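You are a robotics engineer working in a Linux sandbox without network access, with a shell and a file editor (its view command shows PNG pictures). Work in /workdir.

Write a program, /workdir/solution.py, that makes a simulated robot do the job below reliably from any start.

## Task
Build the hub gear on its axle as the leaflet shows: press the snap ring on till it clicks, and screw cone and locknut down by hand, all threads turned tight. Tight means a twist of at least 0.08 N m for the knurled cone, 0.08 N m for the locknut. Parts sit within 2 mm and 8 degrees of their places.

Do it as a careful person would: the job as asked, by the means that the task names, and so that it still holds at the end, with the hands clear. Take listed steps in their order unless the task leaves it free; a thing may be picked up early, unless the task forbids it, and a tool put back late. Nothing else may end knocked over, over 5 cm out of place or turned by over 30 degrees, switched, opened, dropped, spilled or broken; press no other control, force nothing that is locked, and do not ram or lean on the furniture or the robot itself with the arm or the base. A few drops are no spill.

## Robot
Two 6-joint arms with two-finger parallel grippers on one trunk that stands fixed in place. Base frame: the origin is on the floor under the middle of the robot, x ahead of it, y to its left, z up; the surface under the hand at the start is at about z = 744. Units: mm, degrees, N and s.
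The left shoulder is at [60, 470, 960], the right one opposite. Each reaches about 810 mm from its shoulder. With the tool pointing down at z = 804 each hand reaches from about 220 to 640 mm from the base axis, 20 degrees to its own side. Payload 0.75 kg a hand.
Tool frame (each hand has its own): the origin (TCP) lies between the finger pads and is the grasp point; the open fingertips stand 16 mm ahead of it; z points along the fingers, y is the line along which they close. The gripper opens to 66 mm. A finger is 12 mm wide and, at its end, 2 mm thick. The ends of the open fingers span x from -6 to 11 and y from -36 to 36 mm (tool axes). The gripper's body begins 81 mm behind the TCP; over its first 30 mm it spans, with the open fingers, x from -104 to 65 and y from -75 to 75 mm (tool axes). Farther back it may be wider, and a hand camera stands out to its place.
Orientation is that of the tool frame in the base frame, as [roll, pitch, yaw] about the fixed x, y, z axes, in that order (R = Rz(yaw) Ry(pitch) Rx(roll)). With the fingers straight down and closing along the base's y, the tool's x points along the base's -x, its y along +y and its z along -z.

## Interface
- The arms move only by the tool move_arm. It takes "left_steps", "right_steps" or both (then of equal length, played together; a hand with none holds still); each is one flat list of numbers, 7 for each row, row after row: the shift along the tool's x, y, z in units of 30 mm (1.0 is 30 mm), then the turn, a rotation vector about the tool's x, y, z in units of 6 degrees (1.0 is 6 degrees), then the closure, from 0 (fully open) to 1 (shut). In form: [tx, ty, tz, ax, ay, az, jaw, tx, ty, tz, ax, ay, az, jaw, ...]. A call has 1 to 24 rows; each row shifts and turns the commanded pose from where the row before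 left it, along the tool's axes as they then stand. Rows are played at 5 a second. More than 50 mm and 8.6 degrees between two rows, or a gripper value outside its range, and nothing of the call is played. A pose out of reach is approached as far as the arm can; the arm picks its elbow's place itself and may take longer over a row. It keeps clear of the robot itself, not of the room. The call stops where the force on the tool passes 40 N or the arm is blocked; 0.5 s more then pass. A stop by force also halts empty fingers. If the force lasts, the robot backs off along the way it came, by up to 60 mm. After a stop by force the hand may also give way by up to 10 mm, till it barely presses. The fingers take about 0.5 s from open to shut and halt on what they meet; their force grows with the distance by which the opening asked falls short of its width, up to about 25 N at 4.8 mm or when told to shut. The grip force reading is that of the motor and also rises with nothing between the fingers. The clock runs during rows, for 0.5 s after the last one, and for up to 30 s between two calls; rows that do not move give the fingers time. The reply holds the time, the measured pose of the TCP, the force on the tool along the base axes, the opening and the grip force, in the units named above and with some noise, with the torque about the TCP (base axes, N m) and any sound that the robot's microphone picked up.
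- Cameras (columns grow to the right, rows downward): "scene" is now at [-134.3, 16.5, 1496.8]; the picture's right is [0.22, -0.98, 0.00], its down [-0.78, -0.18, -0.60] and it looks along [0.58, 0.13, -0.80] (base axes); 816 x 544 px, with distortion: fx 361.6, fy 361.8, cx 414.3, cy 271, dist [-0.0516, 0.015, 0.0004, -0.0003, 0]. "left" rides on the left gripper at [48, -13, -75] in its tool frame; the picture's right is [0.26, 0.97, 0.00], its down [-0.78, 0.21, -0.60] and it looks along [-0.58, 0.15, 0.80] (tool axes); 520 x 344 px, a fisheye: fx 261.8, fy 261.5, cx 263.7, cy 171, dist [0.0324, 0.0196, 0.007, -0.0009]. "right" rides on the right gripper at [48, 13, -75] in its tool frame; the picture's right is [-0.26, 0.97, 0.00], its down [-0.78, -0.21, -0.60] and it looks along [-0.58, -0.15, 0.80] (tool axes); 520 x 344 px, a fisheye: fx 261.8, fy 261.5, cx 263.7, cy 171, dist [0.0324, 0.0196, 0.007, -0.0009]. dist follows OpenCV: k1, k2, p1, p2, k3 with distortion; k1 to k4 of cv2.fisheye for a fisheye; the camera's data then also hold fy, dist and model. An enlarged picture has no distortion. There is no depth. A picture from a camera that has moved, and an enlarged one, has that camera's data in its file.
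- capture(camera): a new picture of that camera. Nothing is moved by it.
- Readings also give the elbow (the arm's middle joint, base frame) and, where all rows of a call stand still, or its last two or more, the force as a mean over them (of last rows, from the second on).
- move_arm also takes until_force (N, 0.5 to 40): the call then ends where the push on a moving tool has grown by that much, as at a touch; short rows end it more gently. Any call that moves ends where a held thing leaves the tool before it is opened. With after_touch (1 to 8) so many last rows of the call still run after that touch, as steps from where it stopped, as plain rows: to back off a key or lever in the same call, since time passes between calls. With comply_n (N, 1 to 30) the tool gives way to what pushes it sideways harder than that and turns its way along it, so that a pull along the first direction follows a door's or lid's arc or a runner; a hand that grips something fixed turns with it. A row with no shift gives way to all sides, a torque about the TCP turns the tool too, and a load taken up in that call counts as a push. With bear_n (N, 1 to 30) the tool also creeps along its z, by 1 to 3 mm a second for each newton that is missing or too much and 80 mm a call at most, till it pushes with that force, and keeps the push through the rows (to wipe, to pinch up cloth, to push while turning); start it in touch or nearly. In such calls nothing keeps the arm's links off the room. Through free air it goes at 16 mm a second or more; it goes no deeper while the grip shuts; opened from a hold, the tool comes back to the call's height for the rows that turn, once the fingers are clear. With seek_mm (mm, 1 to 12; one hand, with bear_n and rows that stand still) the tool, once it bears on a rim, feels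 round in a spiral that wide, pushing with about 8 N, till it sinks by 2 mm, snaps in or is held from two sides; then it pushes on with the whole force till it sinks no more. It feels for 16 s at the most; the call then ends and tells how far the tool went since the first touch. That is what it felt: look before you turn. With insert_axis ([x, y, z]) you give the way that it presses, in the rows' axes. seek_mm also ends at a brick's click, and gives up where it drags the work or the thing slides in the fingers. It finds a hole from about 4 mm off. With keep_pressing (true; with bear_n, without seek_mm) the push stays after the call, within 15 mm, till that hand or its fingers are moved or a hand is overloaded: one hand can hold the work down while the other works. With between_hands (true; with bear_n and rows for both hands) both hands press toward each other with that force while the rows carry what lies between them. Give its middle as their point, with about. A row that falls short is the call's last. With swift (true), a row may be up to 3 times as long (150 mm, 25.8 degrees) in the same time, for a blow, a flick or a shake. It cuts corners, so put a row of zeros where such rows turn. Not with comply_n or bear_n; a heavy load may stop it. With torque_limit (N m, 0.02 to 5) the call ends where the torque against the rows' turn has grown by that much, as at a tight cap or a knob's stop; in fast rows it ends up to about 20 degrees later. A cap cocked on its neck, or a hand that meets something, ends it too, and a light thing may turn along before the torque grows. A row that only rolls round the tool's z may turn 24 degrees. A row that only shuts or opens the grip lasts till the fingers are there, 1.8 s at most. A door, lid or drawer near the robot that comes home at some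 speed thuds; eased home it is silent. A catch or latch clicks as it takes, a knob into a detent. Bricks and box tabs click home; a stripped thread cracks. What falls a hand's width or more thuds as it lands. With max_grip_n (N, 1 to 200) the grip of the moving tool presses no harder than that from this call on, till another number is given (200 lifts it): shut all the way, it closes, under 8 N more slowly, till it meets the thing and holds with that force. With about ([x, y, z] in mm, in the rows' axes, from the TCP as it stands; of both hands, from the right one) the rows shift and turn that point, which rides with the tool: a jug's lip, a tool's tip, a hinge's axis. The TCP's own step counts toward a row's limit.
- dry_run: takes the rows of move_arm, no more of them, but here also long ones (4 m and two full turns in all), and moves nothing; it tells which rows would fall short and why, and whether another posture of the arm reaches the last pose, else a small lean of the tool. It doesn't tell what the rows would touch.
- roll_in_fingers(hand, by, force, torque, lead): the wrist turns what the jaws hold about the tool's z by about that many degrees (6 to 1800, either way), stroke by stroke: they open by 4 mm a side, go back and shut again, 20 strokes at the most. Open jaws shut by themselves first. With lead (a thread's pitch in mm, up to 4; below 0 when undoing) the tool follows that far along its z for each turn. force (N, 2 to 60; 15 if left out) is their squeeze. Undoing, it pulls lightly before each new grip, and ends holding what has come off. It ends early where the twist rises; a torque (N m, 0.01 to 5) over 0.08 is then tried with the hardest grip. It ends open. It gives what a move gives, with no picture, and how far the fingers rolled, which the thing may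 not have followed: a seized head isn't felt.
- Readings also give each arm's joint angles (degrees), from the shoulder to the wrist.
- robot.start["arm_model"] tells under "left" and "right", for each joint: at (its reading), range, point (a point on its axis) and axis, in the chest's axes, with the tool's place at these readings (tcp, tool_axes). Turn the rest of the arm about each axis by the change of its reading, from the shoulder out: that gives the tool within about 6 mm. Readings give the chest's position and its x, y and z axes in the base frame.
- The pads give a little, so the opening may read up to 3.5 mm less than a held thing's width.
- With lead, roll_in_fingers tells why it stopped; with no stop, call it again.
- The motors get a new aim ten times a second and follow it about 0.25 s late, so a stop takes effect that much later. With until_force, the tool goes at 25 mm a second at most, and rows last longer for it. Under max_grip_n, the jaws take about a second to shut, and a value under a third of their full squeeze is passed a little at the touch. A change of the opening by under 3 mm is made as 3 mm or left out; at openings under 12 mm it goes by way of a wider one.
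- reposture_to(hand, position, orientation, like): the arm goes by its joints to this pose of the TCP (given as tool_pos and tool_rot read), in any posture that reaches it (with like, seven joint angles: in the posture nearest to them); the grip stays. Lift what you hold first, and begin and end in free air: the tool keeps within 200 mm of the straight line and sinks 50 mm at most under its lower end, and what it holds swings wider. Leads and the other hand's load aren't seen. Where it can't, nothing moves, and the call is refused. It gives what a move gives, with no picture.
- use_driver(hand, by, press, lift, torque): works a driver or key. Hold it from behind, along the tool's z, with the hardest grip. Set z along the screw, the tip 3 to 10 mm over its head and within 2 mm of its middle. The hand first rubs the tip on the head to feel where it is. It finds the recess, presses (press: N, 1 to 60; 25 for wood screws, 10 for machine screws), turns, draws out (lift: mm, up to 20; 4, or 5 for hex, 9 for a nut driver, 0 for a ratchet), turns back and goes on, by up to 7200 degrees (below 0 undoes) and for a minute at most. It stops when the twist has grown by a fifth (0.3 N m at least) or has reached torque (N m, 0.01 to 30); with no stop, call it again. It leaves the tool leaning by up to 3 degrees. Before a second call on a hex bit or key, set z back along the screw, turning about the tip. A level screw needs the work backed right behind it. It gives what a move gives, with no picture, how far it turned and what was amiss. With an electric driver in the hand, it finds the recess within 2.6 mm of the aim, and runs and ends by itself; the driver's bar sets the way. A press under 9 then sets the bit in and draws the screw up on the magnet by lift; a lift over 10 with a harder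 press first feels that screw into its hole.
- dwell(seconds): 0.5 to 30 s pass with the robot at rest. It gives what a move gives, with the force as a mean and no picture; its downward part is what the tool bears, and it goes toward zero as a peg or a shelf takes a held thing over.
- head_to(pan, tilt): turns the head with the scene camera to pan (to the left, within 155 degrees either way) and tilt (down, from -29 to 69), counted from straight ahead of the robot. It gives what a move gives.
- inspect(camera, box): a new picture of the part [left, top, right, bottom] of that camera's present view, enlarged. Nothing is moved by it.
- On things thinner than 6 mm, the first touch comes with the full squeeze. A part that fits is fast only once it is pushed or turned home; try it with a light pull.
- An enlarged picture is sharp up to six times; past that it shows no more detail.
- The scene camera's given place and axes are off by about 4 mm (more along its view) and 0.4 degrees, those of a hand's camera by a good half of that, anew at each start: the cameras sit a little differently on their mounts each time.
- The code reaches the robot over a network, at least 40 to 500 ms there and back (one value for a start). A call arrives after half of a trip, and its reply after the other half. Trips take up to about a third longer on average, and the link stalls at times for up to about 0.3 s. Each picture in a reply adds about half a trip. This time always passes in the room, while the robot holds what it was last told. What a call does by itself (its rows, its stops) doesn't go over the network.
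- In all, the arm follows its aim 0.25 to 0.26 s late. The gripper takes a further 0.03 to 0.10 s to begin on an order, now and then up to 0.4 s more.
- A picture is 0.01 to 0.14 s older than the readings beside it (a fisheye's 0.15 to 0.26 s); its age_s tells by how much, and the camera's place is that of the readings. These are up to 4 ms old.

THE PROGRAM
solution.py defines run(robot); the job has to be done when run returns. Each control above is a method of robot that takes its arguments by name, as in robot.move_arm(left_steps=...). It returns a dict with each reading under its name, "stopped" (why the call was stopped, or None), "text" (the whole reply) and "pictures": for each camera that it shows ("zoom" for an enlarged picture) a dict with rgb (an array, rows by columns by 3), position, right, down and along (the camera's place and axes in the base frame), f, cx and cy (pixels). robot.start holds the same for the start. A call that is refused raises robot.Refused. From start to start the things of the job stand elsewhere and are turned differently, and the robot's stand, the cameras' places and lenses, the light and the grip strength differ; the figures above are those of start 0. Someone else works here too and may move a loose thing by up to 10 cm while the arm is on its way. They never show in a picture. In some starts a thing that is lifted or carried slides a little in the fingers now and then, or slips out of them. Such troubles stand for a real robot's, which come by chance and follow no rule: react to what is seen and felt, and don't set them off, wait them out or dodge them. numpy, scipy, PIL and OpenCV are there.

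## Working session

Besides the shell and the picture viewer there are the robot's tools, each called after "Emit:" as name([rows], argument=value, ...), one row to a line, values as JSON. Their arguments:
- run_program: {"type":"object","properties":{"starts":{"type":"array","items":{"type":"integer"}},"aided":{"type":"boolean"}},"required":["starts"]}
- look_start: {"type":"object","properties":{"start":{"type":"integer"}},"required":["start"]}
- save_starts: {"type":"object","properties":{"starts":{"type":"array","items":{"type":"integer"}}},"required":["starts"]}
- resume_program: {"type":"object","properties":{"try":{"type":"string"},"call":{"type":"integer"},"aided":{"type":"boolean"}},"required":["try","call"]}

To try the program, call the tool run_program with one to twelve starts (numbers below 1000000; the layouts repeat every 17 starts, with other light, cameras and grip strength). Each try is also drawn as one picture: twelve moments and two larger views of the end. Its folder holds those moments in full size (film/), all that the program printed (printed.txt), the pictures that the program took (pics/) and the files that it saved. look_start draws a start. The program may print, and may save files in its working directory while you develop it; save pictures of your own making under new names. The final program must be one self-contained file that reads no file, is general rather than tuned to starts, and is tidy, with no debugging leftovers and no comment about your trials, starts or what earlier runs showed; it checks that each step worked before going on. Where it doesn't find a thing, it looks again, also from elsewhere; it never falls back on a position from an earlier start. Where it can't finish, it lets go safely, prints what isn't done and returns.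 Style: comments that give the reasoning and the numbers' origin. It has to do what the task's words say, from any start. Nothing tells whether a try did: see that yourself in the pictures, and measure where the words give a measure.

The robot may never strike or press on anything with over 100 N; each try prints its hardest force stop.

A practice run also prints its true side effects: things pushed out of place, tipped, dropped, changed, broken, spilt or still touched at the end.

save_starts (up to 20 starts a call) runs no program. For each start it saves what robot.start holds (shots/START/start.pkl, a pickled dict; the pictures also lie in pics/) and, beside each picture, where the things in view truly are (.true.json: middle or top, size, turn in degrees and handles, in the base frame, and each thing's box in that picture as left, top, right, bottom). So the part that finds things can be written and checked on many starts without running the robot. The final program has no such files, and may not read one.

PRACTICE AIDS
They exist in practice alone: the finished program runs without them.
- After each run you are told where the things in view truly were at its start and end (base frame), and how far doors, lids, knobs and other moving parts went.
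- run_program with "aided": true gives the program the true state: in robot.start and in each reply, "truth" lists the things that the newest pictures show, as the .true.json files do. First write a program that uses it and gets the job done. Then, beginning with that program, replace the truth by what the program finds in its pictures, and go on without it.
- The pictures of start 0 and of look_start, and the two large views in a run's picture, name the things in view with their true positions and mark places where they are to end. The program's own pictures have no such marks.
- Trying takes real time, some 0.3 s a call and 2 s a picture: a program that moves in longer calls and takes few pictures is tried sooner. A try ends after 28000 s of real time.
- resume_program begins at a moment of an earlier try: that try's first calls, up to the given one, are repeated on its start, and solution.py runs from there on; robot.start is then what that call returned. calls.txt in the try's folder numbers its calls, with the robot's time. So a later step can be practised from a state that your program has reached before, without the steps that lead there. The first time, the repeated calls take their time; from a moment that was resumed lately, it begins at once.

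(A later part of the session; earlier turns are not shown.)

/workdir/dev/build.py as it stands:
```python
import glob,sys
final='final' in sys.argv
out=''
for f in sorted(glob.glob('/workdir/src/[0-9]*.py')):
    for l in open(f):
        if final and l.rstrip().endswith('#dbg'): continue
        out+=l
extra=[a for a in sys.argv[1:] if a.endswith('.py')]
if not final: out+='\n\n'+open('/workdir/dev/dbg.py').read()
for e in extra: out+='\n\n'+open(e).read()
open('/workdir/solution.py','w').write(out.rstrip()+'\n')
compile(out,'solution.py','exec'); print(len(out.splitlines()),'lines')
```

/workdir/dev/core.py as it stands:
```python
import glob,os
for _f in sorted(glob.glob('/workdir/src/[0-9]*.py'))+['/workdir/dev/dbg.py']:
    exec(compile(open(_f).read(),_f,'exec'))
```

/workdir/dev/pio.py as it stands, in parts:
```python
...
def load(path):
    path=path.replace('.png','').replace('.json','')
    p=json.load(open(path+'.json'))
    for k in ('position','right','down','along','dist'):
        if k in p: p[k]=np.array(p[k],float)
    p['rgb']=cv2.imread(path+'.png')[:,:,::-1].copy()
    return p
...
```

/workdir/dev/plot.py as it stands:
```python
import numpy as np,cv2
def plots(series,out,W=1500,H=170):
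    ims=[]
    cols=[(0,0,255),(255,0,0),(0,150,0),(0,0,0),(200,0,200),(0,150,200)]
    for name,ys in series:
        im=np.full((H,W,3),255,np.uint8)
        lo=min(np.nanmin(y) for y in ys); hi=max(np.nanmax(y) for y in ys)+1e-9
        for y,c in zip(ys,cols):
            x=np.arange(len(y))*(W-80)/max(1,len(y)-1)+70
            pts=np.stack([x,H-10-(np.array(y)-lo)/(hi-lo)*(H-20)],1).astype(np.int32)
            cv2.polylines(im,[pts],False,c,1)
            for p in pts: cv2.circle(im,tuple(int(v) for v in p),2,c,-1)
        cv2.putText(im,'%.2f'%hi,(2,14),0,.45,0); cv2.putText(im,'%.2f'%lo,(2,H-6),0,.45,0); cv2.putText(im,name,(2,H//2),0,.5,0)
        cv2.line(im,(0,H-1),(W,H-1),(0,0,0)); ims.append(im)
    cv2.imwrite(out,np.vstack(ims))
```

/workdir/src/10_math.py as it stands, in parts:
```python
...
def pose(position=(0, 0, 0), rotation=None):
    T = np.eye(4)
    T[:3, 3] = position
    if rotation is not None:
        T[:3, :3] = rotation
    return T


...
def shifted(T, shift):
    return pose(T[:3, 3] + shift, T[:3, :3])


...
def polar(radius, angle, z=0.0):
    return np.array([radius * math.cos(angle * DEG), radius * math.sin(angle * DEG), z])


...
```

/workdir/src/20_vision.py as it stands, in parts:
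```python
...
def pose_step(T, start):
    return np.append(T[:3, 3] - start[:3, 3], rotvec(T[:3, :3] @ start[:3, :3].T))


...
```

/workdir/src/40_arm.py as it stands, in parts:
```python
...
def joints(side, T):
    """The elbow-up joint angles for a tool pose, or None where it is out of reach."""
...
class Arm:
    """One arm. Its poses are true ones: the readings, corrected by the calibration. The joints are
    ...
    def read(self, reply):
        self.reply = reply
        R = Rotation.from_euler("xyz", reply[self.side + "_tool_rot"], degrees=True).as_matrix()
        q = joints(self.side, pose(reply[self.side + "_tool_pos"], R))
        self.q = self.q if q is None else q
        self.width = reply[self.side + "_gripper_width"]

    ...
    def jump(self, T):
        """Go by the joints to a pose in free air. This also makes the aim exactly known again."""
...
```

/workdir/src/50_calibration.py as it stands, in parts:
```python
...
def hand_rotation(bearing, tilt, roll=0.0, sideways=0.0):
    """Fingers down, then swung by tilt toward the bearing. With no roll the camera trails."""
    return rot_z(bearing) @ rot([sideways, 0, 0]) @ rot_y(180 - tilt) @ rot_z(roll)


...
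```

Emit:
run_program(starts=[0], aided=true)

```text
start 0: the program ran to its end; ended at 249 s after 175 calls; force stops 0; side effects: none; picture: runs/010_start0/film.png
truly, at the start (base frame, mm): ball cage middle [253.0, 239.0, 747.0], turned -91.0 degrees; ball cage middle [238.0, 179.0, 747.0], turned -112.0 degrees; planet carrier middle [360.0, 188.0, 753.0], turned -90.0 degrees; planet pin middle [277.0, -48.0, 754.0], turned -105.0 degrees; planet gear middle [222.0, 102.0, 753.0], turned -90.0 degrees; planet pin middle [360.0, -78.0, 754.0], turned -37.0 degrees; planet gear middle [238.0, 68.0, 749.0], turned -84.0 degrees; planet pin middle [361.0, 133.0, 754.0], turned 157.0 degrees; planet gear middle [236.0, -52.0, 749.0], turned -104.0 degrees; gear ring middle [452.0, 230.0, 755.0], turned -98.0 degrees; pawl middle [327.0, 36.0, 750.0], turned 143.0 degrees; pawl middle [331.0, -78.0, 750.0], turned -73.0 degrees; bronze clutch middle [286.0, 95.0, 752.0], turned -105.0 degrees; ball ring middle [477.0, 79.0, 753.0], turned -89.0 degrees; sprocket driver middle [369.0, -22.0, 755.0], turned -86.0 degrees; dust ring middle [442.0, -95.0, 753.0], turned -90.0 degrees
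truly, at the end (base frame, mm): ball cage middle [253.0, 239.0, 747.0], turned -91.0 degrees; ball cage middle [238.0, 179.0, 747.0], turned -112.0 degrees; planet carrier middle [360.0, 188.0, 753.0], turned -90.0 degrees; planet pin middle [277.0, -48.0, 754.0], turned -105.0 degrees; planet gear middle [222.0, 102.0, 753.0], turned -90.0 degrees; planet pin middle [360.0, -78.0, 754.0], turned -37.0 degrees; planet gear middle [238.0, 68.0, 749.0], turned -84.0 degrees; planet pin middle [361.0, 133.0, 754.0], turned 157.0 degrees; planet gear middle [236.0, -52.0, 749.0], turned -104.0 degrees; gear ring middle [452.0, 230.0, 755.0], turned -98.0 degrees; pawl middle [327.0, 36.0, 750.0], turned 143.0 degrees; pawl middle [331.0, -78.0, 750.0], turned -73.0 degrees; bronze clutch middle [286.0, 95.0, 752.0], turned -105.0 degrees; ball ring middle [477.0, 79.0, 753.0], turned -89.0 degrees; sprocket driver middle [369.0, -22.0, 755.0], turned -86.0 degrees; dust ring middle [442.0, -95.0, 753.0], turned -90.0 degrees
.06  0.04 -0.02  0.08] [ 1.  1.  1.  1. -1. -1.]
right 1 -12 [-0.24 -0.13 -1.06 -0.2   0.21  0.01] [-0.02  0.22 -0.21  0.09  0.27 -0.05] [-1.  1.  1. -1. -1. -1.]
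right 1 -12 [ 0.14 -0.05 -1.47  0.07 -0.09 -0.07] [ 0.01  0.01  0.29 -0.06 -0.41  0.09] [ 1. -1.  1. -1. -1.  1.]
right 1 -12 [-0.49 -0.8  -0.66 -0.11  0.03  0.01] [ 0.01 -0.08  0.25 -0.03 -0.06  0.  ] [ 1. -1. -1.  1.  1. -1.]
right 1 0 [-0.06 -0.41 -0.96 -0.11  0.03 -0.01] [-0.    0.05  0.09 -0.03 -0.03  0.01] [ 1. -1. -1.  1.  1. -1.]
right 1 0 [-0.04 -0.2  -0.57 -0.06 -0.06 -0.01] [ 0.03  0.01  0.1  -0.09 -0.08  0.05] [ 1. -1. -1.  1.  1. -1.]
right 1 -4 [-0.57  0.92  1.22  0.33  0.04 -0.04] [ 0.02 -0.16  0.06  0.21 -0.17  0.01] [-1.  1.  1.  1. -1. -1.]
right 1 -8 [ 0.39 -0.13 -0.06 -0.16  0.12  0.1 ] [-0.06  0.17 -0.31  0.06  0.34 -0.18] [-1.  1.  1. -1. -1. -1.]
right 2 10 [-0.09 -0.37  1.53  0.1   0.18 -0.18] [-0.06 -0.14 -0.04  0.17  0.19  0.1 ] [ 1.  1.  1. -1. -1.  1.]
right 2 6 [ 0.91 -0.17  1.23  0.08 -0.22 -0.17] [-0.01 -0.12  0.03 -0.22 -0.09  0.21] [ 1.  1.  1. -1. -1. -1.]
right 2 3 [ 0.29 -0.09 -0.67 -0.02 -0.22 -0.08] [ 0.05 -0.03  0.22 -0.26 -0.28  0.19] [ 1.  1.  1.  1. -1. -1.]
right 2 0 [-0.42  0.32 -0.18  0.    0.18 -0.18] [ 0.02  0.09 -0.15  0.09  0.15  0.2 ] [-1.  1.  1.  1. -1. -1.]
right 2 -3 [-0.09  0.57  1.33  0.2   0.07 -0.24] [ 0.01 -0.06 -0.12  0.08  0.05  0.25] [-1.  1.  1. -1. -1. -1.]
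right 2 -6 [-0.33 -0.28 -0.58  0.    0.18 -0.27] [-0.01 -0.    0.09  0.07 -0.    0.26] [-1.  1.  1. -1. -1. -1.]
right 2 -9 [ 0.19  0.38  1.33  0.2   0.07 -0.23] [-0.03 -0.07 -0.1   0.1   0.04  0.2 ] [-1.  1.  1. -1. -1. -1.]
right 2 -12 [-0.04  0.33  0.82  0.    0.18 -0.26] [-0.    0.09 -0.34  0.07  0.34  0.26] [ 1.  1.  1. -1. -1. -1.]
right 2 -12 [-0.1  -0.01 -1.07  0.19 -0.02 -0.22] [ 0.01 -0.1   0.43 -0.01 -0.51  0.25] [ 1. -1.  1. -1. -1. -1.]
right 2 -12 [ 0.18  0.12  1.32 -0.    0.09 -0.16] [-0.02  0.01 -0.29  0.02  0.32  0.15] [ 1.  1. -1. -1.  1. -1.]
right 2 0 [ 0.31  0.06 -2.48 -0.2   0.09 -0.21] [ 0.01  0.33 -0.17 -0.11  0.06  0.26] [ 1. -1. -1. -1.  1. -1.]
right 2 0 [ 0.43  0.14 -0.87  0.09 -0.02 -0.16] [-0.02  0.05  0.11 -0.02 -0.24  0.15] [-1. -1.  1.  1. -1. -1.]
right 2 -4 [-1.28  0.18 -0.27  0.2   0.28 -0.04] [ 0.   -0.13  0.31  0.36 -0.2  -0.03] [ 1.  1.  1.  1. -1. -1.]
right 2 -8 [ 0.23  0.28  1.44  0.19 -0.03 -0.33] [ 0.01 -0.13 -0.01 -0.05 -0.05  0.38] [ 1.  1.  1. -1. -1.  1.]
[[ 0.09 -0.18  0.42 -0.04 -0.02 -0.18]
 [ 0.21  0.75  0.32  0.01 -0.03  0.25]]
```

```bash
cd /workdir; head -120 runs/010_start0/printed.txt
```

```text
   fingers left 1.0 [ 1.22 -0.25  0.63  0.01 -0.02  0.31]
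   stand left 0.93 455 [-1.27  2.3  -2.53  1.43 -0.38 -2.95] [-53.75  14.28  99.96   0.82  56.16  -2.93]
   stand left 0.91 483 [-1.54 -0.56  0.67 -0.13 -0.    0.02] [-46.75  26.42  77.47   0.5   77.21  66.84]
   stand left 0.94 459 [-1.59 -0.59  0.38 -0.21  0.1  -0.09] [-64.41   7.59 115.32  34.8   44.76   5.96]
   fingers left 0.99 [0.41 0.03 0.01 0.05 0.07 0.23]
   stand left 0.92 439 [0.62 0.03 0.73 0.04 0.06 0.05] [-54.36   0.4  125.73   4.32  24.8   -2.9 ]
   stand left 0.94 463 [ 0.57  0.8  -0.12  0.1   0.01  0.01] [-41.77   9.72 112.35 -31.87  43.72  -6.09]
   stand left 0.89 470 [ 0.68  0.78 -0.07  0.04 -0.19  0.04] [-56.91  32.19  68.26   0.25  80.51 -63.37]
   stand left 0.92 481 [ 0.41 -0.17 -0.22  0.06 -0.11  0.01] [-52.83  33.25  65.71   0.43  90.09   1.03]
left [ 0.07 -0.24  0.03 -0.7  -0.66 -2.58 -0.08 -0.01 -0.    0.06  1.21  0.04  0.17  0.06 -0.13] [383.47  68.49 745.54] 0.1242661140875506
[[ 0.55 -0.67 -1.41  0.61  1.   -0.42]
 [-1.51 -0.42  1.74  0.97 -1.05  0.12]
 [-0.72  0.71 -0.05 -0.03 -0.34  0.22]
 [ 0.2  -0.68  0.4   0.39  0.67  0.01]
 [ 0.48  0.44  0.44  0.13  0.6  -0.05]
 [ 0.07  1.2  -0.06 -0.38 -0.58  0.08]
 [ 0.66 -0.47 -0.59  0.39 -0.72  0.03]
 [ 2.21  0.16  0.33  0.17  0.27  0.33]
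 [ 2.35  0.2   0.17  0.2   0.29  0.35]]
   fingers right 0.98 [ 1.83  2.57 -4.15  0.04  0.02 -0.18]
   stand right 0.94 461 [-4.98  5.97  5.31  0.67  0.2   0.29] [60.95 36.19 63.76 -0.35 70.17  1.94]
   stand right 0.95 501 [ 0.   -0.55  0.45  0.06  0.15  0.04] [64.97 46.13 41.59 -0.45 81.76 65.91]
   stand right 0.93 454 [-0.26 -1.66 -1.35 -0.15 -0.14 -0.24] [51.68 28.28 81.64 27.92 52.19 17.89]
   fingers right 1.0 [ 0.23  0.17 -0.09  0.02  0.09 -0.13]
   stand right 0.96 461 [ 0.35  0.58  1.73 -0.04 -0.19 -0.04] [61.25 18.55 99.33 -1.27 31.81  3.37]
   stand right 0.96 461 [-0.6   0.13 -0.02 -0.1   0.11  0.05] [ 69.09  26.53  86.84 -28.36  50.15 -13.5 ]
   stand right 0.84 443 [-1.26  1.04  0.41  0.27  0.14  0.06] [ 55.03  47.06  40.32   0.72  86.87 -64.27]
   stand right 0.96 476 [ 0.01  0.   -0.43  0.04  0.12 -0.01] [60.58 46.66 40.48  0.37 91.04  1.28]
right [-0.16  0.01  0.02 -0.6   0.45  0.07  0.02 -0.01  0.03 -1.96 -0.75  4.54  0.14  0.03  0.11] [384.34  69.61 745.91] 0.2410053841848549
[[ 0.51 -0.62 -1.46  0.58  0.92 -0.39]
 [-1.61 -0.48  1.69  1.02 -1.2   0.15]
 [-0.61  0.86 -0.08 -0.   -0.47  0.3 ]
 [ 0.16 -0.63  0.4   0.33  0.46  0.06]
 [ 0.29  0.34  0.42  0.01  0.39 -0.01]
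 [ 0.22  1.15 -0.1  -0.48 -0.51  0.11]
 [ 0.73 -0.58 -0.57  0.4  -0.67  0.07]
 [ 0.54  0.03 -0.63 -0.49  0.88 -0.06]
 [ 0.55 -0.4   1.43  1.5   1.54  0.18]
 [-0.35 -0.59 -2.84  0.3  -0.51  0.07]
 [ 0.38  0.21  1.05 -1.28 -0.2  -0.2 ]
 [-0.25  0.37  0.75 -1.27  0.08 -0.14]
 [-1.72  0.54  0.65  1.05 -0.16 -0.06]
 [ 0.49 -0.07 -1.19  0.39  0.87 -0.05]
 [ 2.11  0.24  0.26  0.17  0.3   0.33]
 [ 2.25  0.28  0.1   0.2   0.33  0.35]
 [ 1.89  1.06  0.16 -0.17  0.27 -0.22]
 [ 1.9   0.98 -0.04 -0.12  0.24 -0.24]]
time 37.08370399475098
left 0 10 [ 1.74 -2.31 -0.14 -0.39 -0.12 -0.16] [ 0.05  0.3  -0.47 -0.15 -0.21  0.26] [ 1.  1.  1. -1. -1.  1.]
left 0 6 [ 1.25 -0.36 -0.16 -0.11 -0.16  0.14] [ 0.06  0.08 -0.1   0.06 -0.16 -0.1 ] [-1. -1.  1.  1. -1. -1.]
left 0 3 [ 0.29 -0.07 -1.15 -0.06  0.11  0.15] [ 0.08  0.13  0.02 -0.14 -0.12 -0.03] [-1.  1.  1. -1. -1.  1.]
left 0 0 [ 0.4  -0.07 -0.44 -0.06  0.11  0.15] [ 0.09  0.1  -0.08 -0.13  0.   -0.03] [-1.  1.  1.  1. -1.  1.]
left 0 -3 [ 0.42 -0.18 -0.34 -0.06  0.11  0.16] [ 0.08  0.11 -0.12 -0.13  0.03 -0.04] [-1.  1.  1.  1. -1.  1.]
left 0 -6 [ 0.45 -0.11 -0.44 -0.14  0.05  0.17] [ 0.09  0.04  0.02 -0.14 -0.14 -0.03] [-1.  1.  1.  1. -1.  1.]
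left 0 -9 [ 0.66 -0.42 -0.24 -0.14  0.05  0.17] [ 0.09  0.1  -0.12 -0.13 -0.06 -0.04] [-1.  1.  1.  1. -1.  1.]
left 0 -12 [ 0.06  0.39 -0.34 -0.06  0.11  0.18] [ 0.09 -0.01  0.09 -0.13 -0.06 -0.05] [-1.  1.  1.  1. -1.  1.]
left 0 -12 [ 1.6  -0.33  1.26  0.14  0.   -0.23] [ 0.08  0.24 -0.66  0.09  0.53  0.29] [-1.  1. -1.  1.  1.  1.]
left 0 -12 [-0.36  0.2  -1.73 -0.04  0.24 -0.12] [ 0.08  0.13  0.14 -0.22 -0.14  0.27] [-1. -1.  1. -1. -1. -1.]
left 0 0 [ 0.62  0.25  0.15 -0.    0.03  0.05] [ 0.09  0.04 -0.1  -0.03  0.07  0.04] [-1. -1. -1.  1.  1. -1.]
left 0 0 [ 0.35  0.3  -0.65 -0.17 -0.08  0.26] [ 0.07 -0.1   0.29 -0.04 -0.37 -0.17] [-1. -1.  1.  1. -1. -1.]
left 0 -4 [ 0.03  0.23  0.65 -0.06  0.1  -0.24] [ 0.07 -0.06 -0.04 -0.13  0.11  0.35] [-1.  1.  1.  1. -1.  1.]
left 0 -8 [ 0.6   1.02  0.15 -0.02 -0.11  0.07] [ 0.1  -0.15  0.23  0.08 -0.16  0.01] [-1.  1.  1.  1. -1. -1.]
left 1 10 [ 0.25 -0.11  0.89 -0.07  0.07 -0.  ] [ 0.05  0.01 -0.18 -0.11  0.17  0.08] [-1.  1.  1.  1. -1.  1.]
left 1 6 [ 0.36  0.86 -0.12  0.23  0.1  -0.1 ] [ 0.07  0.1  -0.17  0.05  0.32  0.16] [-1.  1.  1.  1. -1. -1.]
left 1 3 [ 0.91  0.43  0.99  0.15 -0.01 -0.08] [ 0.07  0.08 -0.35  0.08  0.37  0.14] [-1.  1.  1. -1. -1. -1.]
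left 1 0 [ 1.64 -0.2   0.4   0.05 -0.03 -0.07] [ 0.11  0.25 -0.51  0.02  0.28  0.18] [-1.  1.  1. -1. -1. -1.]
left 1 -3 [ 0.64  1.22 -1.52  0.15 -0.01  0.24] [ 0.08  0.05  0.2   0.14 -0.14 -0.19] [-1. -1.  1. -1. -1. -1.]
left 1 -6 [ 1.1   0.96 -0.1  -0.04 -0.14 -0.04] [ 0.13 -0.09  0.2   0.06 -0.22  0.16] [-1.  1.  1. -1. -1.  1.]
left 1 -9 [ 0.3  -0.33  0.71 -0.35 -0.07  0.15] [ 0.06 -0.18  0.21 -0.16 -0.34 -0.05] [-1.  1.  1. -1. -1. -1.]
left 1 -12 [ 0.63  0.72  0.4  -0.14 -0.15  0.07] [ 0.09 -0.2   0.3   0.03 -0.3   0.01] [-1.  1.  1.  1. -1.  1.]
left 1 -12 [ 0.15  0.58 -0.91  0.13  0.18  0.03] [ 0.08  0.13 -0.08 -0.07  0.16  0.07] [-1.  1. -1. -1.  1. -1.]
left 1 -12 [ 0.38  0.36 -0.71  0.04  0.07  0.04] [ 0.07  0.09 -0.02 -0.04  0.01  0.04] [-1. -1.  1.  1. -1. -1.]
left 1 0 [ 1.17 -0.25 -0.1  -0.14 -0.14  0.05] [ 0.07  0.05 -0.05  0.02 -0.21  0.02] [-1. -1. -1.  1.  1. -1.]
left 1 0 [ 0.67  0.55  0.1  -0.14 -0.14  0.05] [ 0.09 -0.16  0.28  0.02 -0.32  0.03] [-1. -1.  1. -1.  1. -1.]
left 1 -4 [-0.13  1.12 -2.02  0.22  0.29  0.1 ] [ 0.1   0.17  0.06 -0.1   0.12  0.02] [-1.  1.  1. -1. -1. -1.]
left 1 -8 [ 0.66  0.13  1.4  -0.16  0.05  0.03] [ 0.12 -0.08 -0.13 -0.17  0.11  0.13] [-1.  1.  1.  1. -1. -1.]
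left 2 10 [ 1.    1.02  0.13  0.05 -0.2   0.04] [ 0.08 -0.12  0.21  0.19 -0.18  0.01] [-1.  1.  1.  1. -1. -1.]
left 2 6 [ 1.01  1.55  0.22  0.18 -0.15  0.03] [ 0.1  -0.11  0.14  0.23  0.01  0.03] [-1.  1.  1. -1. -1. -1.]
left 2 3 [ 1.04  1.41  0.83  0.05 -0.2   0.05] [ 0.1  -0.21  0.24  0.18 -0.12  0.02] [-1.  1.  1. -1. -1. -1.]
left 2 0 [ 0.31  0.75  1.13 -0.18  0.01  0.14] [ 0.1  -0.24  0.25 -0.12 -0.13 -0.02] [-1.  1.  1. -1. -1. -1.]
left 2 -3 [ 0.81  1.02 -0.69  0.18  0.07  0.12] [ 0.1   0.11 -0.11  0.07  0.18 -0.03] [-1.  1.  1.  1. -1.  1.]
left 2 -6 [ 1.15  0.81  0.82  0.14 -0.02  0.04] [ 0.11  0.06 -0.29  0.09  0.32  0.06] [-1.  1.  1. -1. -1.  1.]
left 2 -9 [0.85 1.13 0.91 0.27 0.02 0.03] [ 0.09  0.05 -0.32  0.14  0.5   0.03] [-1.  1.  1. -1. -1. -1.]
left 2 -12 [ 0.75  1.23 -1.1   0.31  0.11  0.02] [ 0.1   0.19 -0.2   0.09  0.32  0.07] [-1.  1.  1. -1. -1. -1.]
left 2 -12 [-0.04  1.51 -4.3   0.22  0.15  0.13] [ 0.07  0.15  0.5   0.04 -0.38 -0.07] [-1. -1.  1. -1. -1. -1.]
left 2 -12 [ 1.29  0.49  0.13  0.14 -0.03  0.05] [ 0.09  0.17 -0.35  0.1   0.27  0.03] [-1. -1. -1. -1.  1.  1.]
left 2 0 [ 0.94  0.48 -1.67  0.   -0.07  0.04] [ 0.08  0.09  0.17  0.05 -0.3   0.03] [-1. -1. -1. -1.  1. -1.]
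left 2 0 [ 1.06  0.48 -0.66 -0.04 -0.16  0.06] [ 0.07 -0.    0.17  0.1  -0.29 -0.  ] [-1. -1. -1. -1.  1. -1.]
left 2 -4 [ 0.2  -0.17  1.73 -0.23  0.15  0.13] [ 0.08 -0.08 -0.17 -0.26  0.17  0.  ] [-1.  1.  1. -1. -1. -1.]
left 2 -8 [-0.1  -0.18  0.23 -0.18  0.23  0.13] [ 0.08  0.01 -0.07 -0.31  0.06  0.01] [-1.  1.  1.  1. -1. -1.]
[[-0.26  0.26 -0.45 -0.    0.57 -0.1 ]
 [ 0.16  0.72  0.42  0.03  0.03  0.11]]
right 0 10 [ 1.87  0.82  0.83  0.16  0.04 -0.17] [-0.2   0.2  -0.49  0.12  0.17 -0.06] [-1.  1.  1.  1. -1.  1.]
right 0 6 [ 1.15 -0.47 -0.67  0.17  0.04 -0.36] [-0.2  -0.02  0.16  0.13 -0.27  0.12] [ 1.  1.  1. -1. -1.  1.]
right 0 3 [ 1.44 -0.47  0.03  0.17  0.04 -0.36] [-0.23 -0.02  0.03  0.13 -0.13  0.09] [ 1.  1.  1. -1. -1. -1.]
right 0 0 [ 1.14 -0.47  0.53  0.17  0.04 -0.35] [-0.2  -0.08  0.03  0.13 -0.07  0.11] [ 1.  1.  1. -1. -1. -1.]
right 0 -3 [ 0.73 -1.07 -0.17  0.17  0.05 -0.35] [-0.2  -0.18  0.34  0.13 -0.28  0.11] [ 1.  1.  1. -1. -1. -1.]
right 0 -6 [ 1.23 -0.42  0.14  0.01 -0.21  0.15] [-0.07 -0.04  0.04 -0.18 -0.12 -0.18] [ 1.  1. -1. -1. -1. -1.]
right 0 -9 [ 0.01 -0.85 -1.74 -0.14  0.12 -0.24] [-0.07  0.1   0.19  0.03 -0.11  0.16] [ 1.  1.  1.  1. -1.  1.]
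right 0 -12 [-0.1  -0.58  0.17 -0.22  0.17 -0.14] [-0.04  0.09 -0.18  0.03  0.37  0.09] [ 1.  1.  1. -1. -1. -1.]
right 0 -12 [ 0.26  0.02  1.13  0.12 -0.04 -0.14] [-0.04 -0.13 -0.01  0.03  0.02  0.09] [ 1. -1.  1. -1. -1. -1.]
right 0 -12 [ 0.4   0.39  1.01  0.38 -0.19 -0.13] [-0.03 -0.26  0.24  0.03 -0.39  0.09] [ 1.  1.  1. -1. -1. -1.]
right 0 0 [ 0.34  0.04  0.86 -0.14  0.11 -0.16] [-0.04  0.12 -0.38  0.03  0.43  0.11] [ 1. -1. -1. -1.  1. -1.]
right 0 0 [ 0.53  0.79  1.81  0.37 -0.2  -0.15] [-0.02 -0.23  0.02  0.02 -0.21  0.13] [ 1. -1.  1. -1. -1. -1.]
right 0 -4 [-0.3  -0.7  -1.12 -0.31  0.22 -0.15] [-0.03  0.2  -0.1   0.03  0.28  0.12] [ 1.  1.  1. -1. -1. -1.]
right 0 -8 [-0.08 -0.18  0.87 -0.22  0.17 -0.15] [-0.02  0.11 -0.36  0.03  0.52  0.12] [ 1.  1.  1. -1. -1. -1.]
right 1 10 [-0.    0.7   1.52  0.29 -0.1   0.03] [ 0.01 -0.17  0.03  0.07 -0.16 -0.03] [ 1.  1.  1. -1. -1.  1.]
right 1 6 [-0.32  0.47  0.33  0.16 -0.06 -0.08] [ 0.05 -0.09  0.11  0.01 -0.18  0.13] [-1.  1.  1. -1. -1.  1.]
right 1 3 [-0.25  0.05  1.43  0.11  0.03 -0.08] [-0.   -0.15 -0.02  0.08  0.09  0.06] [-1.  1.  1. -1. -1. -1.]
right 1 0 [ 0.06  0.53  0.03  0.02 -0.01 -0.09] [ 0.03  0.08 -0.14 -0.02  0.04  0.13] [-1.  1.  1. -1. -1. -1.]
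right 1 -3 [ 0.03  0.35  0.93  0.11  0.04 -0.07] [-0.01 -0.04 -0.11  0.08  0.07  0.04] [-1.  1.  1.  1. -1. -1.]
right 1 -6 [ 0.14  0.13  0.33  0.02 -0.01 -0.08] [-0.    0.   -0.06 -0.01  0.04  0.08] [ 1.  1.  1. -1. -1. -1.]
right 1 -9 [-0.4  -0.08 -0.47 -0.02  0.08 -0.08] [ 0.02  0.01  0.06  0.04 -0.02  0.08] [ 1.  1.  1.  1. -1. -1.]
right 1 -12 [-0.24 -0.13 -1.06 -0.2   0.21  0.01] [-0.02  0.22 -0.21  0.09  0.27 -0.05] [-1.  1.  1. -1. -1. -1.]
right 1 -12 [ 0.14 -0.05 -1.47  0.07 -0.09 -0.07] [ 0.01  0.01  0.29 -0.06 -0.41  0.09] [ 1. -1.  1. -1. -1.  1.]
right 1 -12 [-0.49 -0.8  -0.66 -0.11  0.03  0.01] [ 0.01 -0.08  0.25 -0.03 -0.06  0.  ] [ 1. -1. -1.  1.  1. -1.]
right 1 0 [-0.06 -0.41 -0.96 -0.11  0.03 -0.01] [-0.    0.05  0.09 -0.03 -0.03  0.01] [ 1. -1. -1.  1.  1. -1.]
right 1 0 [-0.04 -0.2  -0.57 -0.06 -0.06 -0.01] [ 0.03  0.01  0.1  -0.09 -0.08  0.05] [ 1. -1. -1.  1.  1. -1.]
right 1 -4 [-0.57  0.92  1.22  0.33  0.04 -0.04] [ 0.02 -0.16  0.06  0.21 -0.17  0.01] [-1.  1.  1.  1. -1. -1.]
right 1 -8 [ 0.39 -0.13 -0.06 -0.16  0.12  0.1 ] [-0.06  0.17 -0.31  0.06  0.34 -0.18] [-1.  1.  1. -1. -1. -1.]
```

```bash
cd /workdir; cat > /tmp/t.py <<'E'
import sys; sys.path.insert(0,'dev')
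from core import *
LOG,views=pickle.load(open('runs/010_start0/log.pkl','rb'))
D=[]
for i,l in enumerate(LOG):
    s=l['side']; j=np.array(l['reply'][s+'_joint angles'])[[0,1,3,4,5,6]]*([-1,1,1,-1,1,-1] if s=='left' else 1)
    D.append(l['q']-j)
    if 16<=i<62: print(i,s,'j',j,'q-j',l['q']-j,'aim',l['aim'],'lag',j-l['aim'],l['way'].astype(int))
D=np.array(D); print(D.mean(0),D.std(0)); print(LOG[20]['reply']['text'])
E
python3 /tmp/t.py
```

```text
16 left j [-51.4  25.9  74.5   0.8  80.8   2.6] q-j [-0.04 -0.01  0.03  0.07 -0.05 -0.08] aim [-51.23  25.79  72.96   0.77  80.88   3.01] lag [-0.17  0.11  1.54  0.03 -0.08 -0.41] [-1  1 -1  1  1  1]
17 left j [-51.2  27.9  76.9   0.6  75.9   2.9] q-j [ 0.04 -0.08  0.08 -0.05 -0.13 -0.1 ] aim [-50.72  27.4   77.01   0.32  75.48   3.03] lag [-0.48  0.5  -0.11  0.28  0.42 -0.13] [ 1  1  1 -1 -1  1]
18 left j [-51.2  27.8  77.7   0.8  75.2   2.5] q-j [ 0.05  0.02  0.08 -0.04 -0.03 -0.05] aim [-51.04  26.17  77.82   0.72  74.98   2.38] lag [-0.16  1.63 -0.12  0.08  0.22  0.12] [-1 -1  1  1 -1 -1]
19 left j [-51.2  28.   78.3   0.6  74.7   2.5] q-j [ 0.06  0.03 -0.07 -0.03  0.02  0.01] aim [-51.04  27.6   78.2    0.44  74.57   2.92] lag [-0.16  0.4   0.1   0.16  0.13 -0.42] [-1  1  1 -1 -1  1]
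20 left j [-51.2  28.1  78.5   0.6  74.3   2.5] q-j [ 0.07  0.07 -0.06 -0.03  0.06  0.02] aim [-51.04  27.72  78.51   0.72  74.13   2.93] lag [-0.16  0.38 -0.01 -0.12  0.17 -0.43] [-1  1  1  1 -1  1]
21 left j [-51.2  28.3  78.7   0.6  73.9   2.5] q-j [ 0.07  0.06  0.01 -0.03  0.01  0.01] aim [-51.04  27.85  78.85   0.72  73.65   2.93] lag [-0.16  0.45 -0.15 -0.12  0.25 -0.43] [-1  1  1  1 -1  1]
22 left j [-51.2  28.5  79.    0.6  73.4   2.5] q-j [ 0.08 -0.04  0.16 -0.03 -0.14  0.01] aim [-51.04  27.99  79.19   0.72  73.16   2.93] lag [-0.16  0.51 -0.19 -0.12  0.24 -0.43] [-1  1  1  1 -1  1]
23 left j [-51.1  28.7  79.3   0.6  72.9   2.5] q-j [-0.03  0.    0.01 -0.03 -0.04  0.  ] aim [-51.04  28.16  79.48   0.72  72.73   2.93] lag [-0.06  0.54 -0.18 -0.12  0.17 -0.43] [-1  1  1  1 -1  1]
24 left j [-51.1  28.8  79.8   0.6  72.4   2.5] q-j [-0.03 -0.03  0.01 -0.03 -0.01 -0.  ] aim [-51.04  28.32  79.81   0.72  72.27   2.93] lag [-0.06  0.48 -0.01 -0.12  0.13 -0.43] [-1  1  1  1 -1  1]
25 left j [-51.1  29.1  79.    0.8  73.    2.9] q-j [-0.04 -0.07  0.06 -0.01 -0.03 -0.07] aim [-51.04  28.32  78.42   0.72  72.76   2.93] lag [-0.06  0.78  0.58  0.08  0.24 -0.03] [-1  1 -1  1  1  1]
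26 left j [-51.1  28.9  79.9   0.5  72.4   2.9] q-j [-0.04  0.01 -0.04 -0.02 -0.09 -0.09] aim [-51.04  27.    79.9    0.49  72.2    2.4 ] lag [-0.06  1.9   0.    0.01  0.2   0.5 ] [-1 -1  1 -1 -1 -1]
27 left j [-51.1  28.1  78.4   0.7  74.5   2.7] q-j [-0.03  0.01  0.03 -0.03 -0.07 -0.11] aim [-51.04  26.19  77.61   0.72  74.37   2.4 ] lag [-0.06  1.91  0.79 -0.02  0.13  0.3 ] [-1 -1 -1  1  1 -1]
28 left j [-51.1  28.   78.8   0.7  74.    2.4] q-j [-0.04 -0.03  0.02 -0.04 -0.01 -0.03] aim [-51.04  26.17  78.67   0.73  74.15   2.38] lag [-0.06  1.83  0.13 -0.03 -0.15  0.02] [-1 -1  1  1 -1 -1]
29 left j [-51.1  28.3  78.9   0.6  73.9   2.9] q-j [-0.04 -0.06 -0.   -0.02 -0.07 -0.  ] aim [-51.04  27.76  78.95   0.73  73.67   2.85] lag [-0.06  0.54 -0.05 -0.13  0.23  0.05] [-1  1  1  1 -1  1]
30 left j [-51.1  28.5  79.4   0.8  73.1   2.6] q-j [-0.02 -0.11  0.16 -0.02 -0.18 -0.05] aim [-51.04  28.02  79.37   0.73  73.     2.38] lag [-0.06  0.48  0.03  0.07  0.1   0.22] [-1  1  1  1 -1 -1]
31 left j [-51.2  31.8  65.    0.6  74.4  32.3] q-j [ 0.04 -0.02  0.14 -0.02 -0.09  0.  ] aim [-51.04  31.28  63.98   0.58  74.22  32.7 ] lag [-0.16  0.52  1.02  0.02  0.18 -0.4 ] [-1  1 -1 -1  1  1]
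32 left j [-51.1  32.9  68.9   0.6  69.2  32.7] q-j [-0.06  0.   -0.11 -0.01  0.05 -0.07] aim [-51.07  32.37  68.77   0.73  69.01  32.93] lag [-0.03  0.53  0.13 -0.13  0.19 -0.23] [-1  1  1  1 -1  1]
33 left j [-51.1  33.2  69.3   0.8  68.8  32.7] q-j [-0.05 -0.02 -0.03 -0.05 -0.05  0.  ] aim [-51.07  32.55  69.37   0.73  68.24  32.56] lag [-0.03  0.65 -0.07  0.07  0.56  0.14] [-1  1  1  1 -1 -1]
34 left j [-51.1  33.3  69.4   0.8  68.4  32.7] q-j [-0.04  0.01  0.04 -0.02 -0.08 -0.02] aim [-51.07  32.65  69.79   0.63  67.62  32.56] lag [-0.03  0.65 -0.39  0.17  0.78  0.14] [-1  1  1 -1 -1 -1]
35 left j [-51.1  33.6  69.6   0.8  67.8  32.7] q-j [-0.    0.02  0.01 -0.08 -0.05  0.03] aim [-51.07  32.77  70.26   0.63  66.99  32.56] lag [-0.03  0.83 -0.66  0.17  0.81  0.14] [-1  1  1 -1 -1 -1]
36 left j [-51.1  33.6  70.6   0.9  66.9  32.4] q-j [-0.03 -0.03  0.05 -0.06 -0.05 -0.04] aim [-51.07  31.49  70.76   0.62  66.41  32.56] lag [-0.03  2.11 -0.16  0.28  0.49 -0.16] [-1 -1  1 -1 -1 -1]
37 left j [-51.1  33.6  71.    0.9  66.3  32.6] q-j [ 0.02 -0.02 -0.04 -0.14 -0.01  0.11] aim [-51.07  32.99  71.     0.62  65.99  32.94] lag [-0.03  0.61  0.    0.28  0.31 -0.34] [-1  1  1 -1 -1  1]
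38 left j [-51.1  33.6  71.3   0.5  65.7  32.6] q-j [-0.05  0.06 -0.02  0.04 -0.   -0.1 ] aim [-51.07  33.15  71.24   0.6   65.6   32.62] lag [-0.03  0.45  0.06 -0.1   0.1  -0.02] [-1  1  1 -1 -1 -1]
39 left j [-51.1  33.8  71.7   0.7  65.3  32.6] q-j [-0.03  0.   -0.02  0.03 -0.02 -0.04] aim [-51.09  33.38  71.48   0.73  65.25  32.89] lag [-0.01  0.42  0.22 -0.03  0.05 -0.29] [-1  1  1  1 -1  1]
40 left j [-51.1  34.1  71.3   0.6  65.7  32.6] q-j [-0.04  0.04 -0.    0.03  0.03  0.02] aim [-51.09  33.44  70.37   0.65  65.45  32.63] lag [-0.01  0.66  0.93 -0.05  0.25 -0.03] [-1  1 -1 -1  1 -1]
41 left j [-51.1  34.1  71.3   0.6  65.6  32.6] q-j [-0.05 -0.01  0.05  0.06 -0.02 -0.02] aim [-51.09  32.    71.39   0.74  65.32  32.63] lag [-0.01  2.1  -0.09 -0.14  0.28 -0.03] [-1 -1  1  1 -1 -1]
42 left j [-51.1  33.5  70.    0.7  67.3  32.6] q-j [-0.04 -0.08  0.07  0.02 -0.04 -0.03] aim [-51.09  31.32  69.16   0.75  67.26  32.62] lag [-0.01  2.18  0.84 -0.05  0.04 -0.02] [-1 -1 -1  1  1 -1]
43 left j [-51.1  33.2  70.3   0.7  67.3  32.6] q-j [-0.03  0.01  0.1   0.02 -0.15 -0.02] aim [-51.09  31.3   70.15   0.68  67.36  32.62] lag [-0.01  1.9   0.15  0.02 -0.06 -0.02] [-1 -1  1 -1  1 -1]
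44 left j [-51.1  33.7  70.6   0.6  67.   32.6] q-j [-0.02  0.04  0.01  0.   -0.05 -0.03] aim [-51.09  32.97  70.47   0.68  66.64  32.62] lag [-0.01  0.73  0.13 -0.08  0.36 -0.02] [-1  1  1 -1 -1 -1]
45 left j [-51.1  33.7  70.8   0.6  66.4  32.6] q-j [ 0.01  0.01  0.04 -0.07 -0.09  0.08] aim [-51.09  33.11  70.87   0.76  65.96  32.62] lag [-0.01  0.59 -0.07 -0.16  0.44 -0.02] [-1  1  1  1 -1 -1]
46 left j [-51.1  38.8  54.4   0.7  67.8  62.6] q-j [ 0.01 -0.04 -0.03 -0.12  0.03  0.05] aim [-51.09  37.79  54.03   0.76  67.19  62.87] lag [-0.01  1.01  0.37 -0.06  0.61 -0.27] [-1  1 -1  1  1  1]
47 left j [-51.1  39.2  59.6   0.9  62.1  62.6] q-j [-0.04  0.04 -0.01 -0.01 -0.06 -0.04] aim [-51.09  38.45  59.89   0.8   61.78  62.53] lag [-0.01  0.75 -0.29  0.1   0.32  0.07] [-1  1  1  1 -1 -1]
48 left j [-51.1  39.4  60.1   1.   61.5  62.6] q-j [-0.02 -0.   -0.07 -0.07  0.08 -0.02] aim [-51.11  38.66  60.24   0.69  61.25  62.52] lag [ 0.01  0.74 -0.14  0.31  0.25  0.08] [-1  1  1 -1 -1 -1]
49 left j [-51.1  39.5  60.4   1.   61.   62.6] q-j [-0.01 -0.08  0.09 -0.11 -0.04 -0.03] aim [-51.11  38.82  60.53   0.69  60.76  62.52] lag [ 0.01  0.68 -0.13  0.31  0.24  0.08] [-1  1  1 -1 -1 -1]
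50 left j [-51.1  39.5  60.8   0.6  60.5  62.5] q-j [-0.01  0.01  0.05 -0.02 -0.04  0.03] aim [-51.11  38.94  60.79   0.62  60.33  62.52] lag [ 0.01  0.56  0.01 -0.02  0.17 -0.02] [-1  1  1 -1 -1 -1]
51 left j [-51.1  40.   60.8   0.9  60.3  62.6] q-j [-0.02 -0.01  0.04 -0.13  0.   -0.09] aim [-51.11  39.16  61.05   0.73  59.9   62.78] lag [ 0.01  0.84 -0.25  0.17  0.4  -0.18] [-1  1  1  1 -1  1]
52 left j [-51.1  40.1  60.9   0.9  60.1  62.6] q-j [-0.01 -0.02  0.1  -0.11 -0.13  0.  ] aim [-51.11  39.26  61.39   0.65  59.37  62.78] lag [ 0.01  0.84 -0.49  0.25  0.73 -0.18] [-1  1  1 -1 -1  1]
53 left j [-51.1  40.2  61.3   0.9  59.6  62.5] q-j [-0.03  0.02 -0.01 -0.06  0.08  0.08] aim [-51.11  39.38  61.81   0.65  58.79  62.51] lag [ 0.01  0.82 -0.51  0.25  0.81 -0.01] [-1  1  1 -1 -1 -1]
54 left j [-51.1  40.5  61.7   0.9  59.1  62.5] q-j [-0.02 -0.    0.03 -0.11 -0.06  0.11] aim [-51.11  39.51  62.23   0.65  58.16  62.51] lag [ 0.01  0.99 -0.53  0.25  0.94 -0.01] [-1  1  1 -1 -1 -1]
55 left j [-51.1  40.5  62.4   0.8  58.4  62.5] q-j [-0.04 -0.04  0.03 -0.05 -0.07 -0.02] aim [-51.11  38.08  62.3    0.62  58.05  62.51] lag [ 0.01  2.42  0.1   0.18  0.35 -0.01] [-1 -1  1 -1 -1 -1]
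56 left j [-51.1  40.5  61.6   0.8  59.   62.5] q-j [-0.02 -0.02 -0.02  0.   -0.01  0.07] aim [-51.11  38.01  61.26   0.6   58.23  62.77] lag [ 0.01  2.49  0.34  0.2   0.77 -0.27] [-1 -1 -1 -1  1  1]
57 left j [-51.2  39.8  60.8   0.8  60.3  62.5] q-j [ 0.07  0.05 -0.03 -0.05 -0.    0.08] aim [-51.11  37.45  60.12   0.6   59.97  62.53] lag [-0.09  2.35  0.68  0.2   0.33 -0.03] [-1 -1 -1 -1  1 -1]
58 left j [-51.2  39.8  60.7   0.8  60.4  62.5] q-j [ 0.06 -0.05  0.07  0.   -0.09  0.04] aim [-51.11  37.41  60.04   0.59  60.11  62.53] lag [-0.09  2.39  0.66  0.21  0.29 -0.03] [-1 -1 -1 -1  1 -1]
59 left j [-51.1  39.8  61.    0.5  60.1  62.5] q-j [-0.03  0.05 -0.11 -0.06  0.03  0.05] aim [-51.11  39.02  61.29   0.59  59.46  62.53] lag [ 0.01  0.78 -0.29 -0.09  0.64 -0.03] [-1  1  1 -1 -1 -1]
60 left j [-51.1  40.1  61.4   0.4  59.4  62.6] q-j [-0.04  0.03  0.03 -0.01 -0.   -0.04] aim [-51.11  39.24  61.81   0.73  58.76  62.53] lag [ 0.01  0.86 -0.41 -0.33  0.64  0.07] [-1  1  1  1 -1 -1]
61 left j [-14.8 -14.4 114.9   0.8  79.6 -12. ] q-j [ 0.05 -0.02  0.09  0.02 -0.1  -0.  ] aim [-14.34 -15.38 114.99   0.73  79.63 -12.  ] lag [-0.46  0.98 -0.09  0.07 -0.03  0.  ] [ 1 -1  1  1  1 -1]
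[-0.01 -0.01  0.01 -0.   -0.03 -0.01] [0.04 0.04 0.07 0.09 0.06 0.09]
time_s: 74.4
left_tool_pos: [361.6, 98.9, 910.8]
left_tool_rot: [179.5, -1.0, 126.2]
left_ft_force: [0.6, -1.0, 2.1]
left_torque: [0.07, 0.0, 0.02]
left_gripper_width: 66.0
left_finger_force: 0.0
left_joint angles: [51.2, 28.1, 0.0, 78.5, -0.6, 74.3, -2.5]
left_elbow: [181.9, 319.3, 1196.0]
right_tool_pos: [332.6, -394.6, 1014.3]
right_tool_rot: [178.9, 1.2, -179.8]
right_ft_force: [2.4, 0.9, 0.0]
right_torque: [0.03, 0.08, 0.01]
right_gripper_width: 66.0
right_finger_force: 0.0
right_joint angles: [14.9, -14.6, 0.0, 114.4, 0.8, 78.7, 14.5]
right_elbow: [43.0, -474.9, 1265.0]
left joints allow a turn about the tool's z of: [170.0, -170.0]
chest position: [0.1, 0.0, 960.0]
chest axes: [[1.0, 0.0, 0.0], [0.0, 1.0, 0.0], [0.0, 0.0, 1.0]]
head pan, tilt: [12.8, 53.3]
```

```bash
cd /workdir; cat > dev/x2.py <<'E'
PARK={'left':pose([330,400,1011],hand_rotation(0,0)),'right':pose([330,-400,1011],hand_rotation(0,0))}
def run(robot):
    L,R=[Arm(robot,s) for s in ('left','right')]
    R.jump(PARK['right'])
    out=[]
    T0=pose([400,60,990],hand_rotation(-50,5))
    def rp(T):
        L.read(robot.reposture_to(hand='left',position=T[:3,3].tolist(),orientation=Rotation.from_matrix(T[:3,:3]).as_euler('xyz',degrees=True).tolist()))
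    for mode,step,nrow,rest in (('move',1,1,0),('move',3,1,0),('move',3,1,3),('move',3,6,0),('move',6,1,0),('rep',3,1,0),('wig',3,1,0),('wigp',3,1,0)):
        rp(shifted(T0,[0,0,30])); rp(T0); T=T0; ser=[]
        for k in range(20 if step>1 else 30):
            T=shifted(T,[0,0,-step]); d=T[:3,:3].T@[0,0,-step]/30
            if mode=='rep': rp(T)
            else:
                rows=[[*(d/nrow),0,0,0,0]]*nrow+[[0]*7]*rest
                if mode=='wig': rows=[[*d,0,0,1,0],[0,0,0,0,0,-1,0],[0]*7]
                if mode=='wigp': rows=[[*d,0,0,.2,0],[0,0,0,0,0,-.2,0],[0]*7]
                L.read(robot.move_arm(left_steps=[float(v) for r in rows for v in r]))
            j=np.array(L.reply['left_joint angles'])[[0,1,3,4,5,6]]*[-1,1,1,-1,1,-1]
            ser.append((joints('left',T),L.q,j,pose_step(L.tool,T),L.reply['time_s'],L.reply['left_ft_force']))
        out.append((f'{mode} {step} {nrow} {rest}',ser))
    pickle.dump(out,open('log.pkl','wb'))
E
python3 dev/build.py dev/x2.py
```

```text
905 lines
```

Emit:
run_program(starts=[0], aided=true)

```text
start 0: the program ran to its end; ended at 200 s after 187 calls; force stops 0; side effects: none; picture: runs/011_start0/film.png
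truly, at the start (base frame, mm): ball cage middle [253.0, 239.0, 747.0], turned -91.0 degrees; ball cage middle [238.0, 179.0, 747.0], turned -112.0 degrees; planet carrier middle [360.0, 188.0, 753.0], turned -90.0 degrees; planet pin middle [277.0, -48.0, 754.0], turned -105.0 degrees; planet gear middle [222.0, 102.0, 753.0], turned -90.0 degrees; planet pin middle [360.0, -78.0, 754.0], turned -37.0 degrees; planet gear middle [238.0, 68.0, 749.0], turned -84.0 degrees; planet pin middle [361.0, 133.0, 754.0], turned 157.0 degrees; planet gear middle [236.0, -52.0, 749.0], turned -104.0 degrees; gear ring middle [452.0, 230.0, 755.0], turned -98.0 degrees; pawl middle [327.0, 36.0, 750.0], turned 143.0 degrees; pawl middle [331.0, -78.0, 750.0], turned -73.0 degrees; bronze clutch middle [286.0, 95.0, 752.0], turned -105.0 degrees; ball ring middle [477.0, 79.0, 753.0], turned -89.0 degrees; sprocket driver middle [369.0, -22.0, 755.0], turned -86.0 degrees; dust ring middle [442.0, -95.0, 753.0], turned -90.0 degrees
truly, at the end (base frame, mm): ball cage middle [253.0, 239.0, 747.0], turned -91.0 degrees; ball cage middle [238.0, 179.0, 747.0], turned -112.0 degrees; planet carrier middle [360.0, 188.0, 753.0], turned -90.0 degrees; planet pin middle [277.0, -48.0, 754.0], turned -105.0 degrees; planet gear middle [222.0, 102.0, 753.0], turned -90.0 degrees; planet pin middle [360.0, -78.0, 754.0], turned -37.0 degrees; planet gear middle [238.0, 68.0, 749.0], turned -84.0 degrees; planet pin middle [361.0, 133.0, 754.0], turned 157.0 degrees; planet gear middle [236.0, -52.0, 749.0], turned -104.0 degrees; gear ring middle [452.0, 230.0, 755.0], turned -98.0 degrees; pawl middle [327.0, 36.0, 750.0], turned 143.0 degrees; pawl middle [331.0, -78.0, 750.0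], turned -73.0 degrees; bronze clutch middle [286.0, 95.0, 752.0], turned -105.0 degrees; ball ring middle [477.0, 79.0, 753.0], turned -89.0 degrees; sprocket driver middle [369.0, -22.0, 755.0], turned -86.0 degrees; dust ring middle [442.0, -95.0, 753.0], turned -90.0 degrees
```

```bash
cd /workdir; cat > /tmp/t.py <<'E'
import sys; sys.path.insert(0,'dev')
from core import *
from plot import plots
out=pickle.load(open('runs/011_start0/log.pkl','rb'))
S=[]
for name,ser in out:
    lag=np.array([(s[1]+s[2])/2-s[0] for s in ser]); e=np.array([s[3] for s in ser]); r=e[:,:2]@polar(1,-50)[:2]; t=e[:,:2]@polar(1,40)[:2]
    print(name,'radial sd %.2f tang %.2f z %.2f'%(r[3:].std(),t[3:].std(),e[3:,2].std()),'dt',ser[-1][4]-ser[-2][4])
    S.append((name,[lag[:,1],lag[:,2],lag[:,4]])); S.append(('r,t,z',[r-r.mean(),t-t.mean(),e[:,2]-e[:,2].mean()]))
plots(S,'m0.png',W=1200,H=110)
E
python3 /tmp/t.py
```

```text
move 1 1 0 radial sd 0.45 tang 0.11 z 0.83 dt 0.6999999999999993
move 3 1 0 radial sd 0.49 tang 0.08 z 2.28 dt 0.7999999999999972
move 3 1 3 radial sd 0.47 tang 0.09 z 2.72 dt 1.4000000000000057
move 3 6 0 radial sd 1.13 tang 0.13 z 2.31 dt 1.7999999999999972
move 6 1 0 radial sd 0.43 tang 0.09 z 4.43 dt 0.8000000000000114
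rep 3 1 0 radial sd 0.42 tang 0.14 z 3.35 dt 0.6999999999999886
wig 3 1 0 radial sd 0.43 tang 0.53 z 3.54 dt 1.200000000000017
wigp 3 1 0 radial sd 0.77 tang 0.29 z 2.26 dt 1.1999999999999886
```

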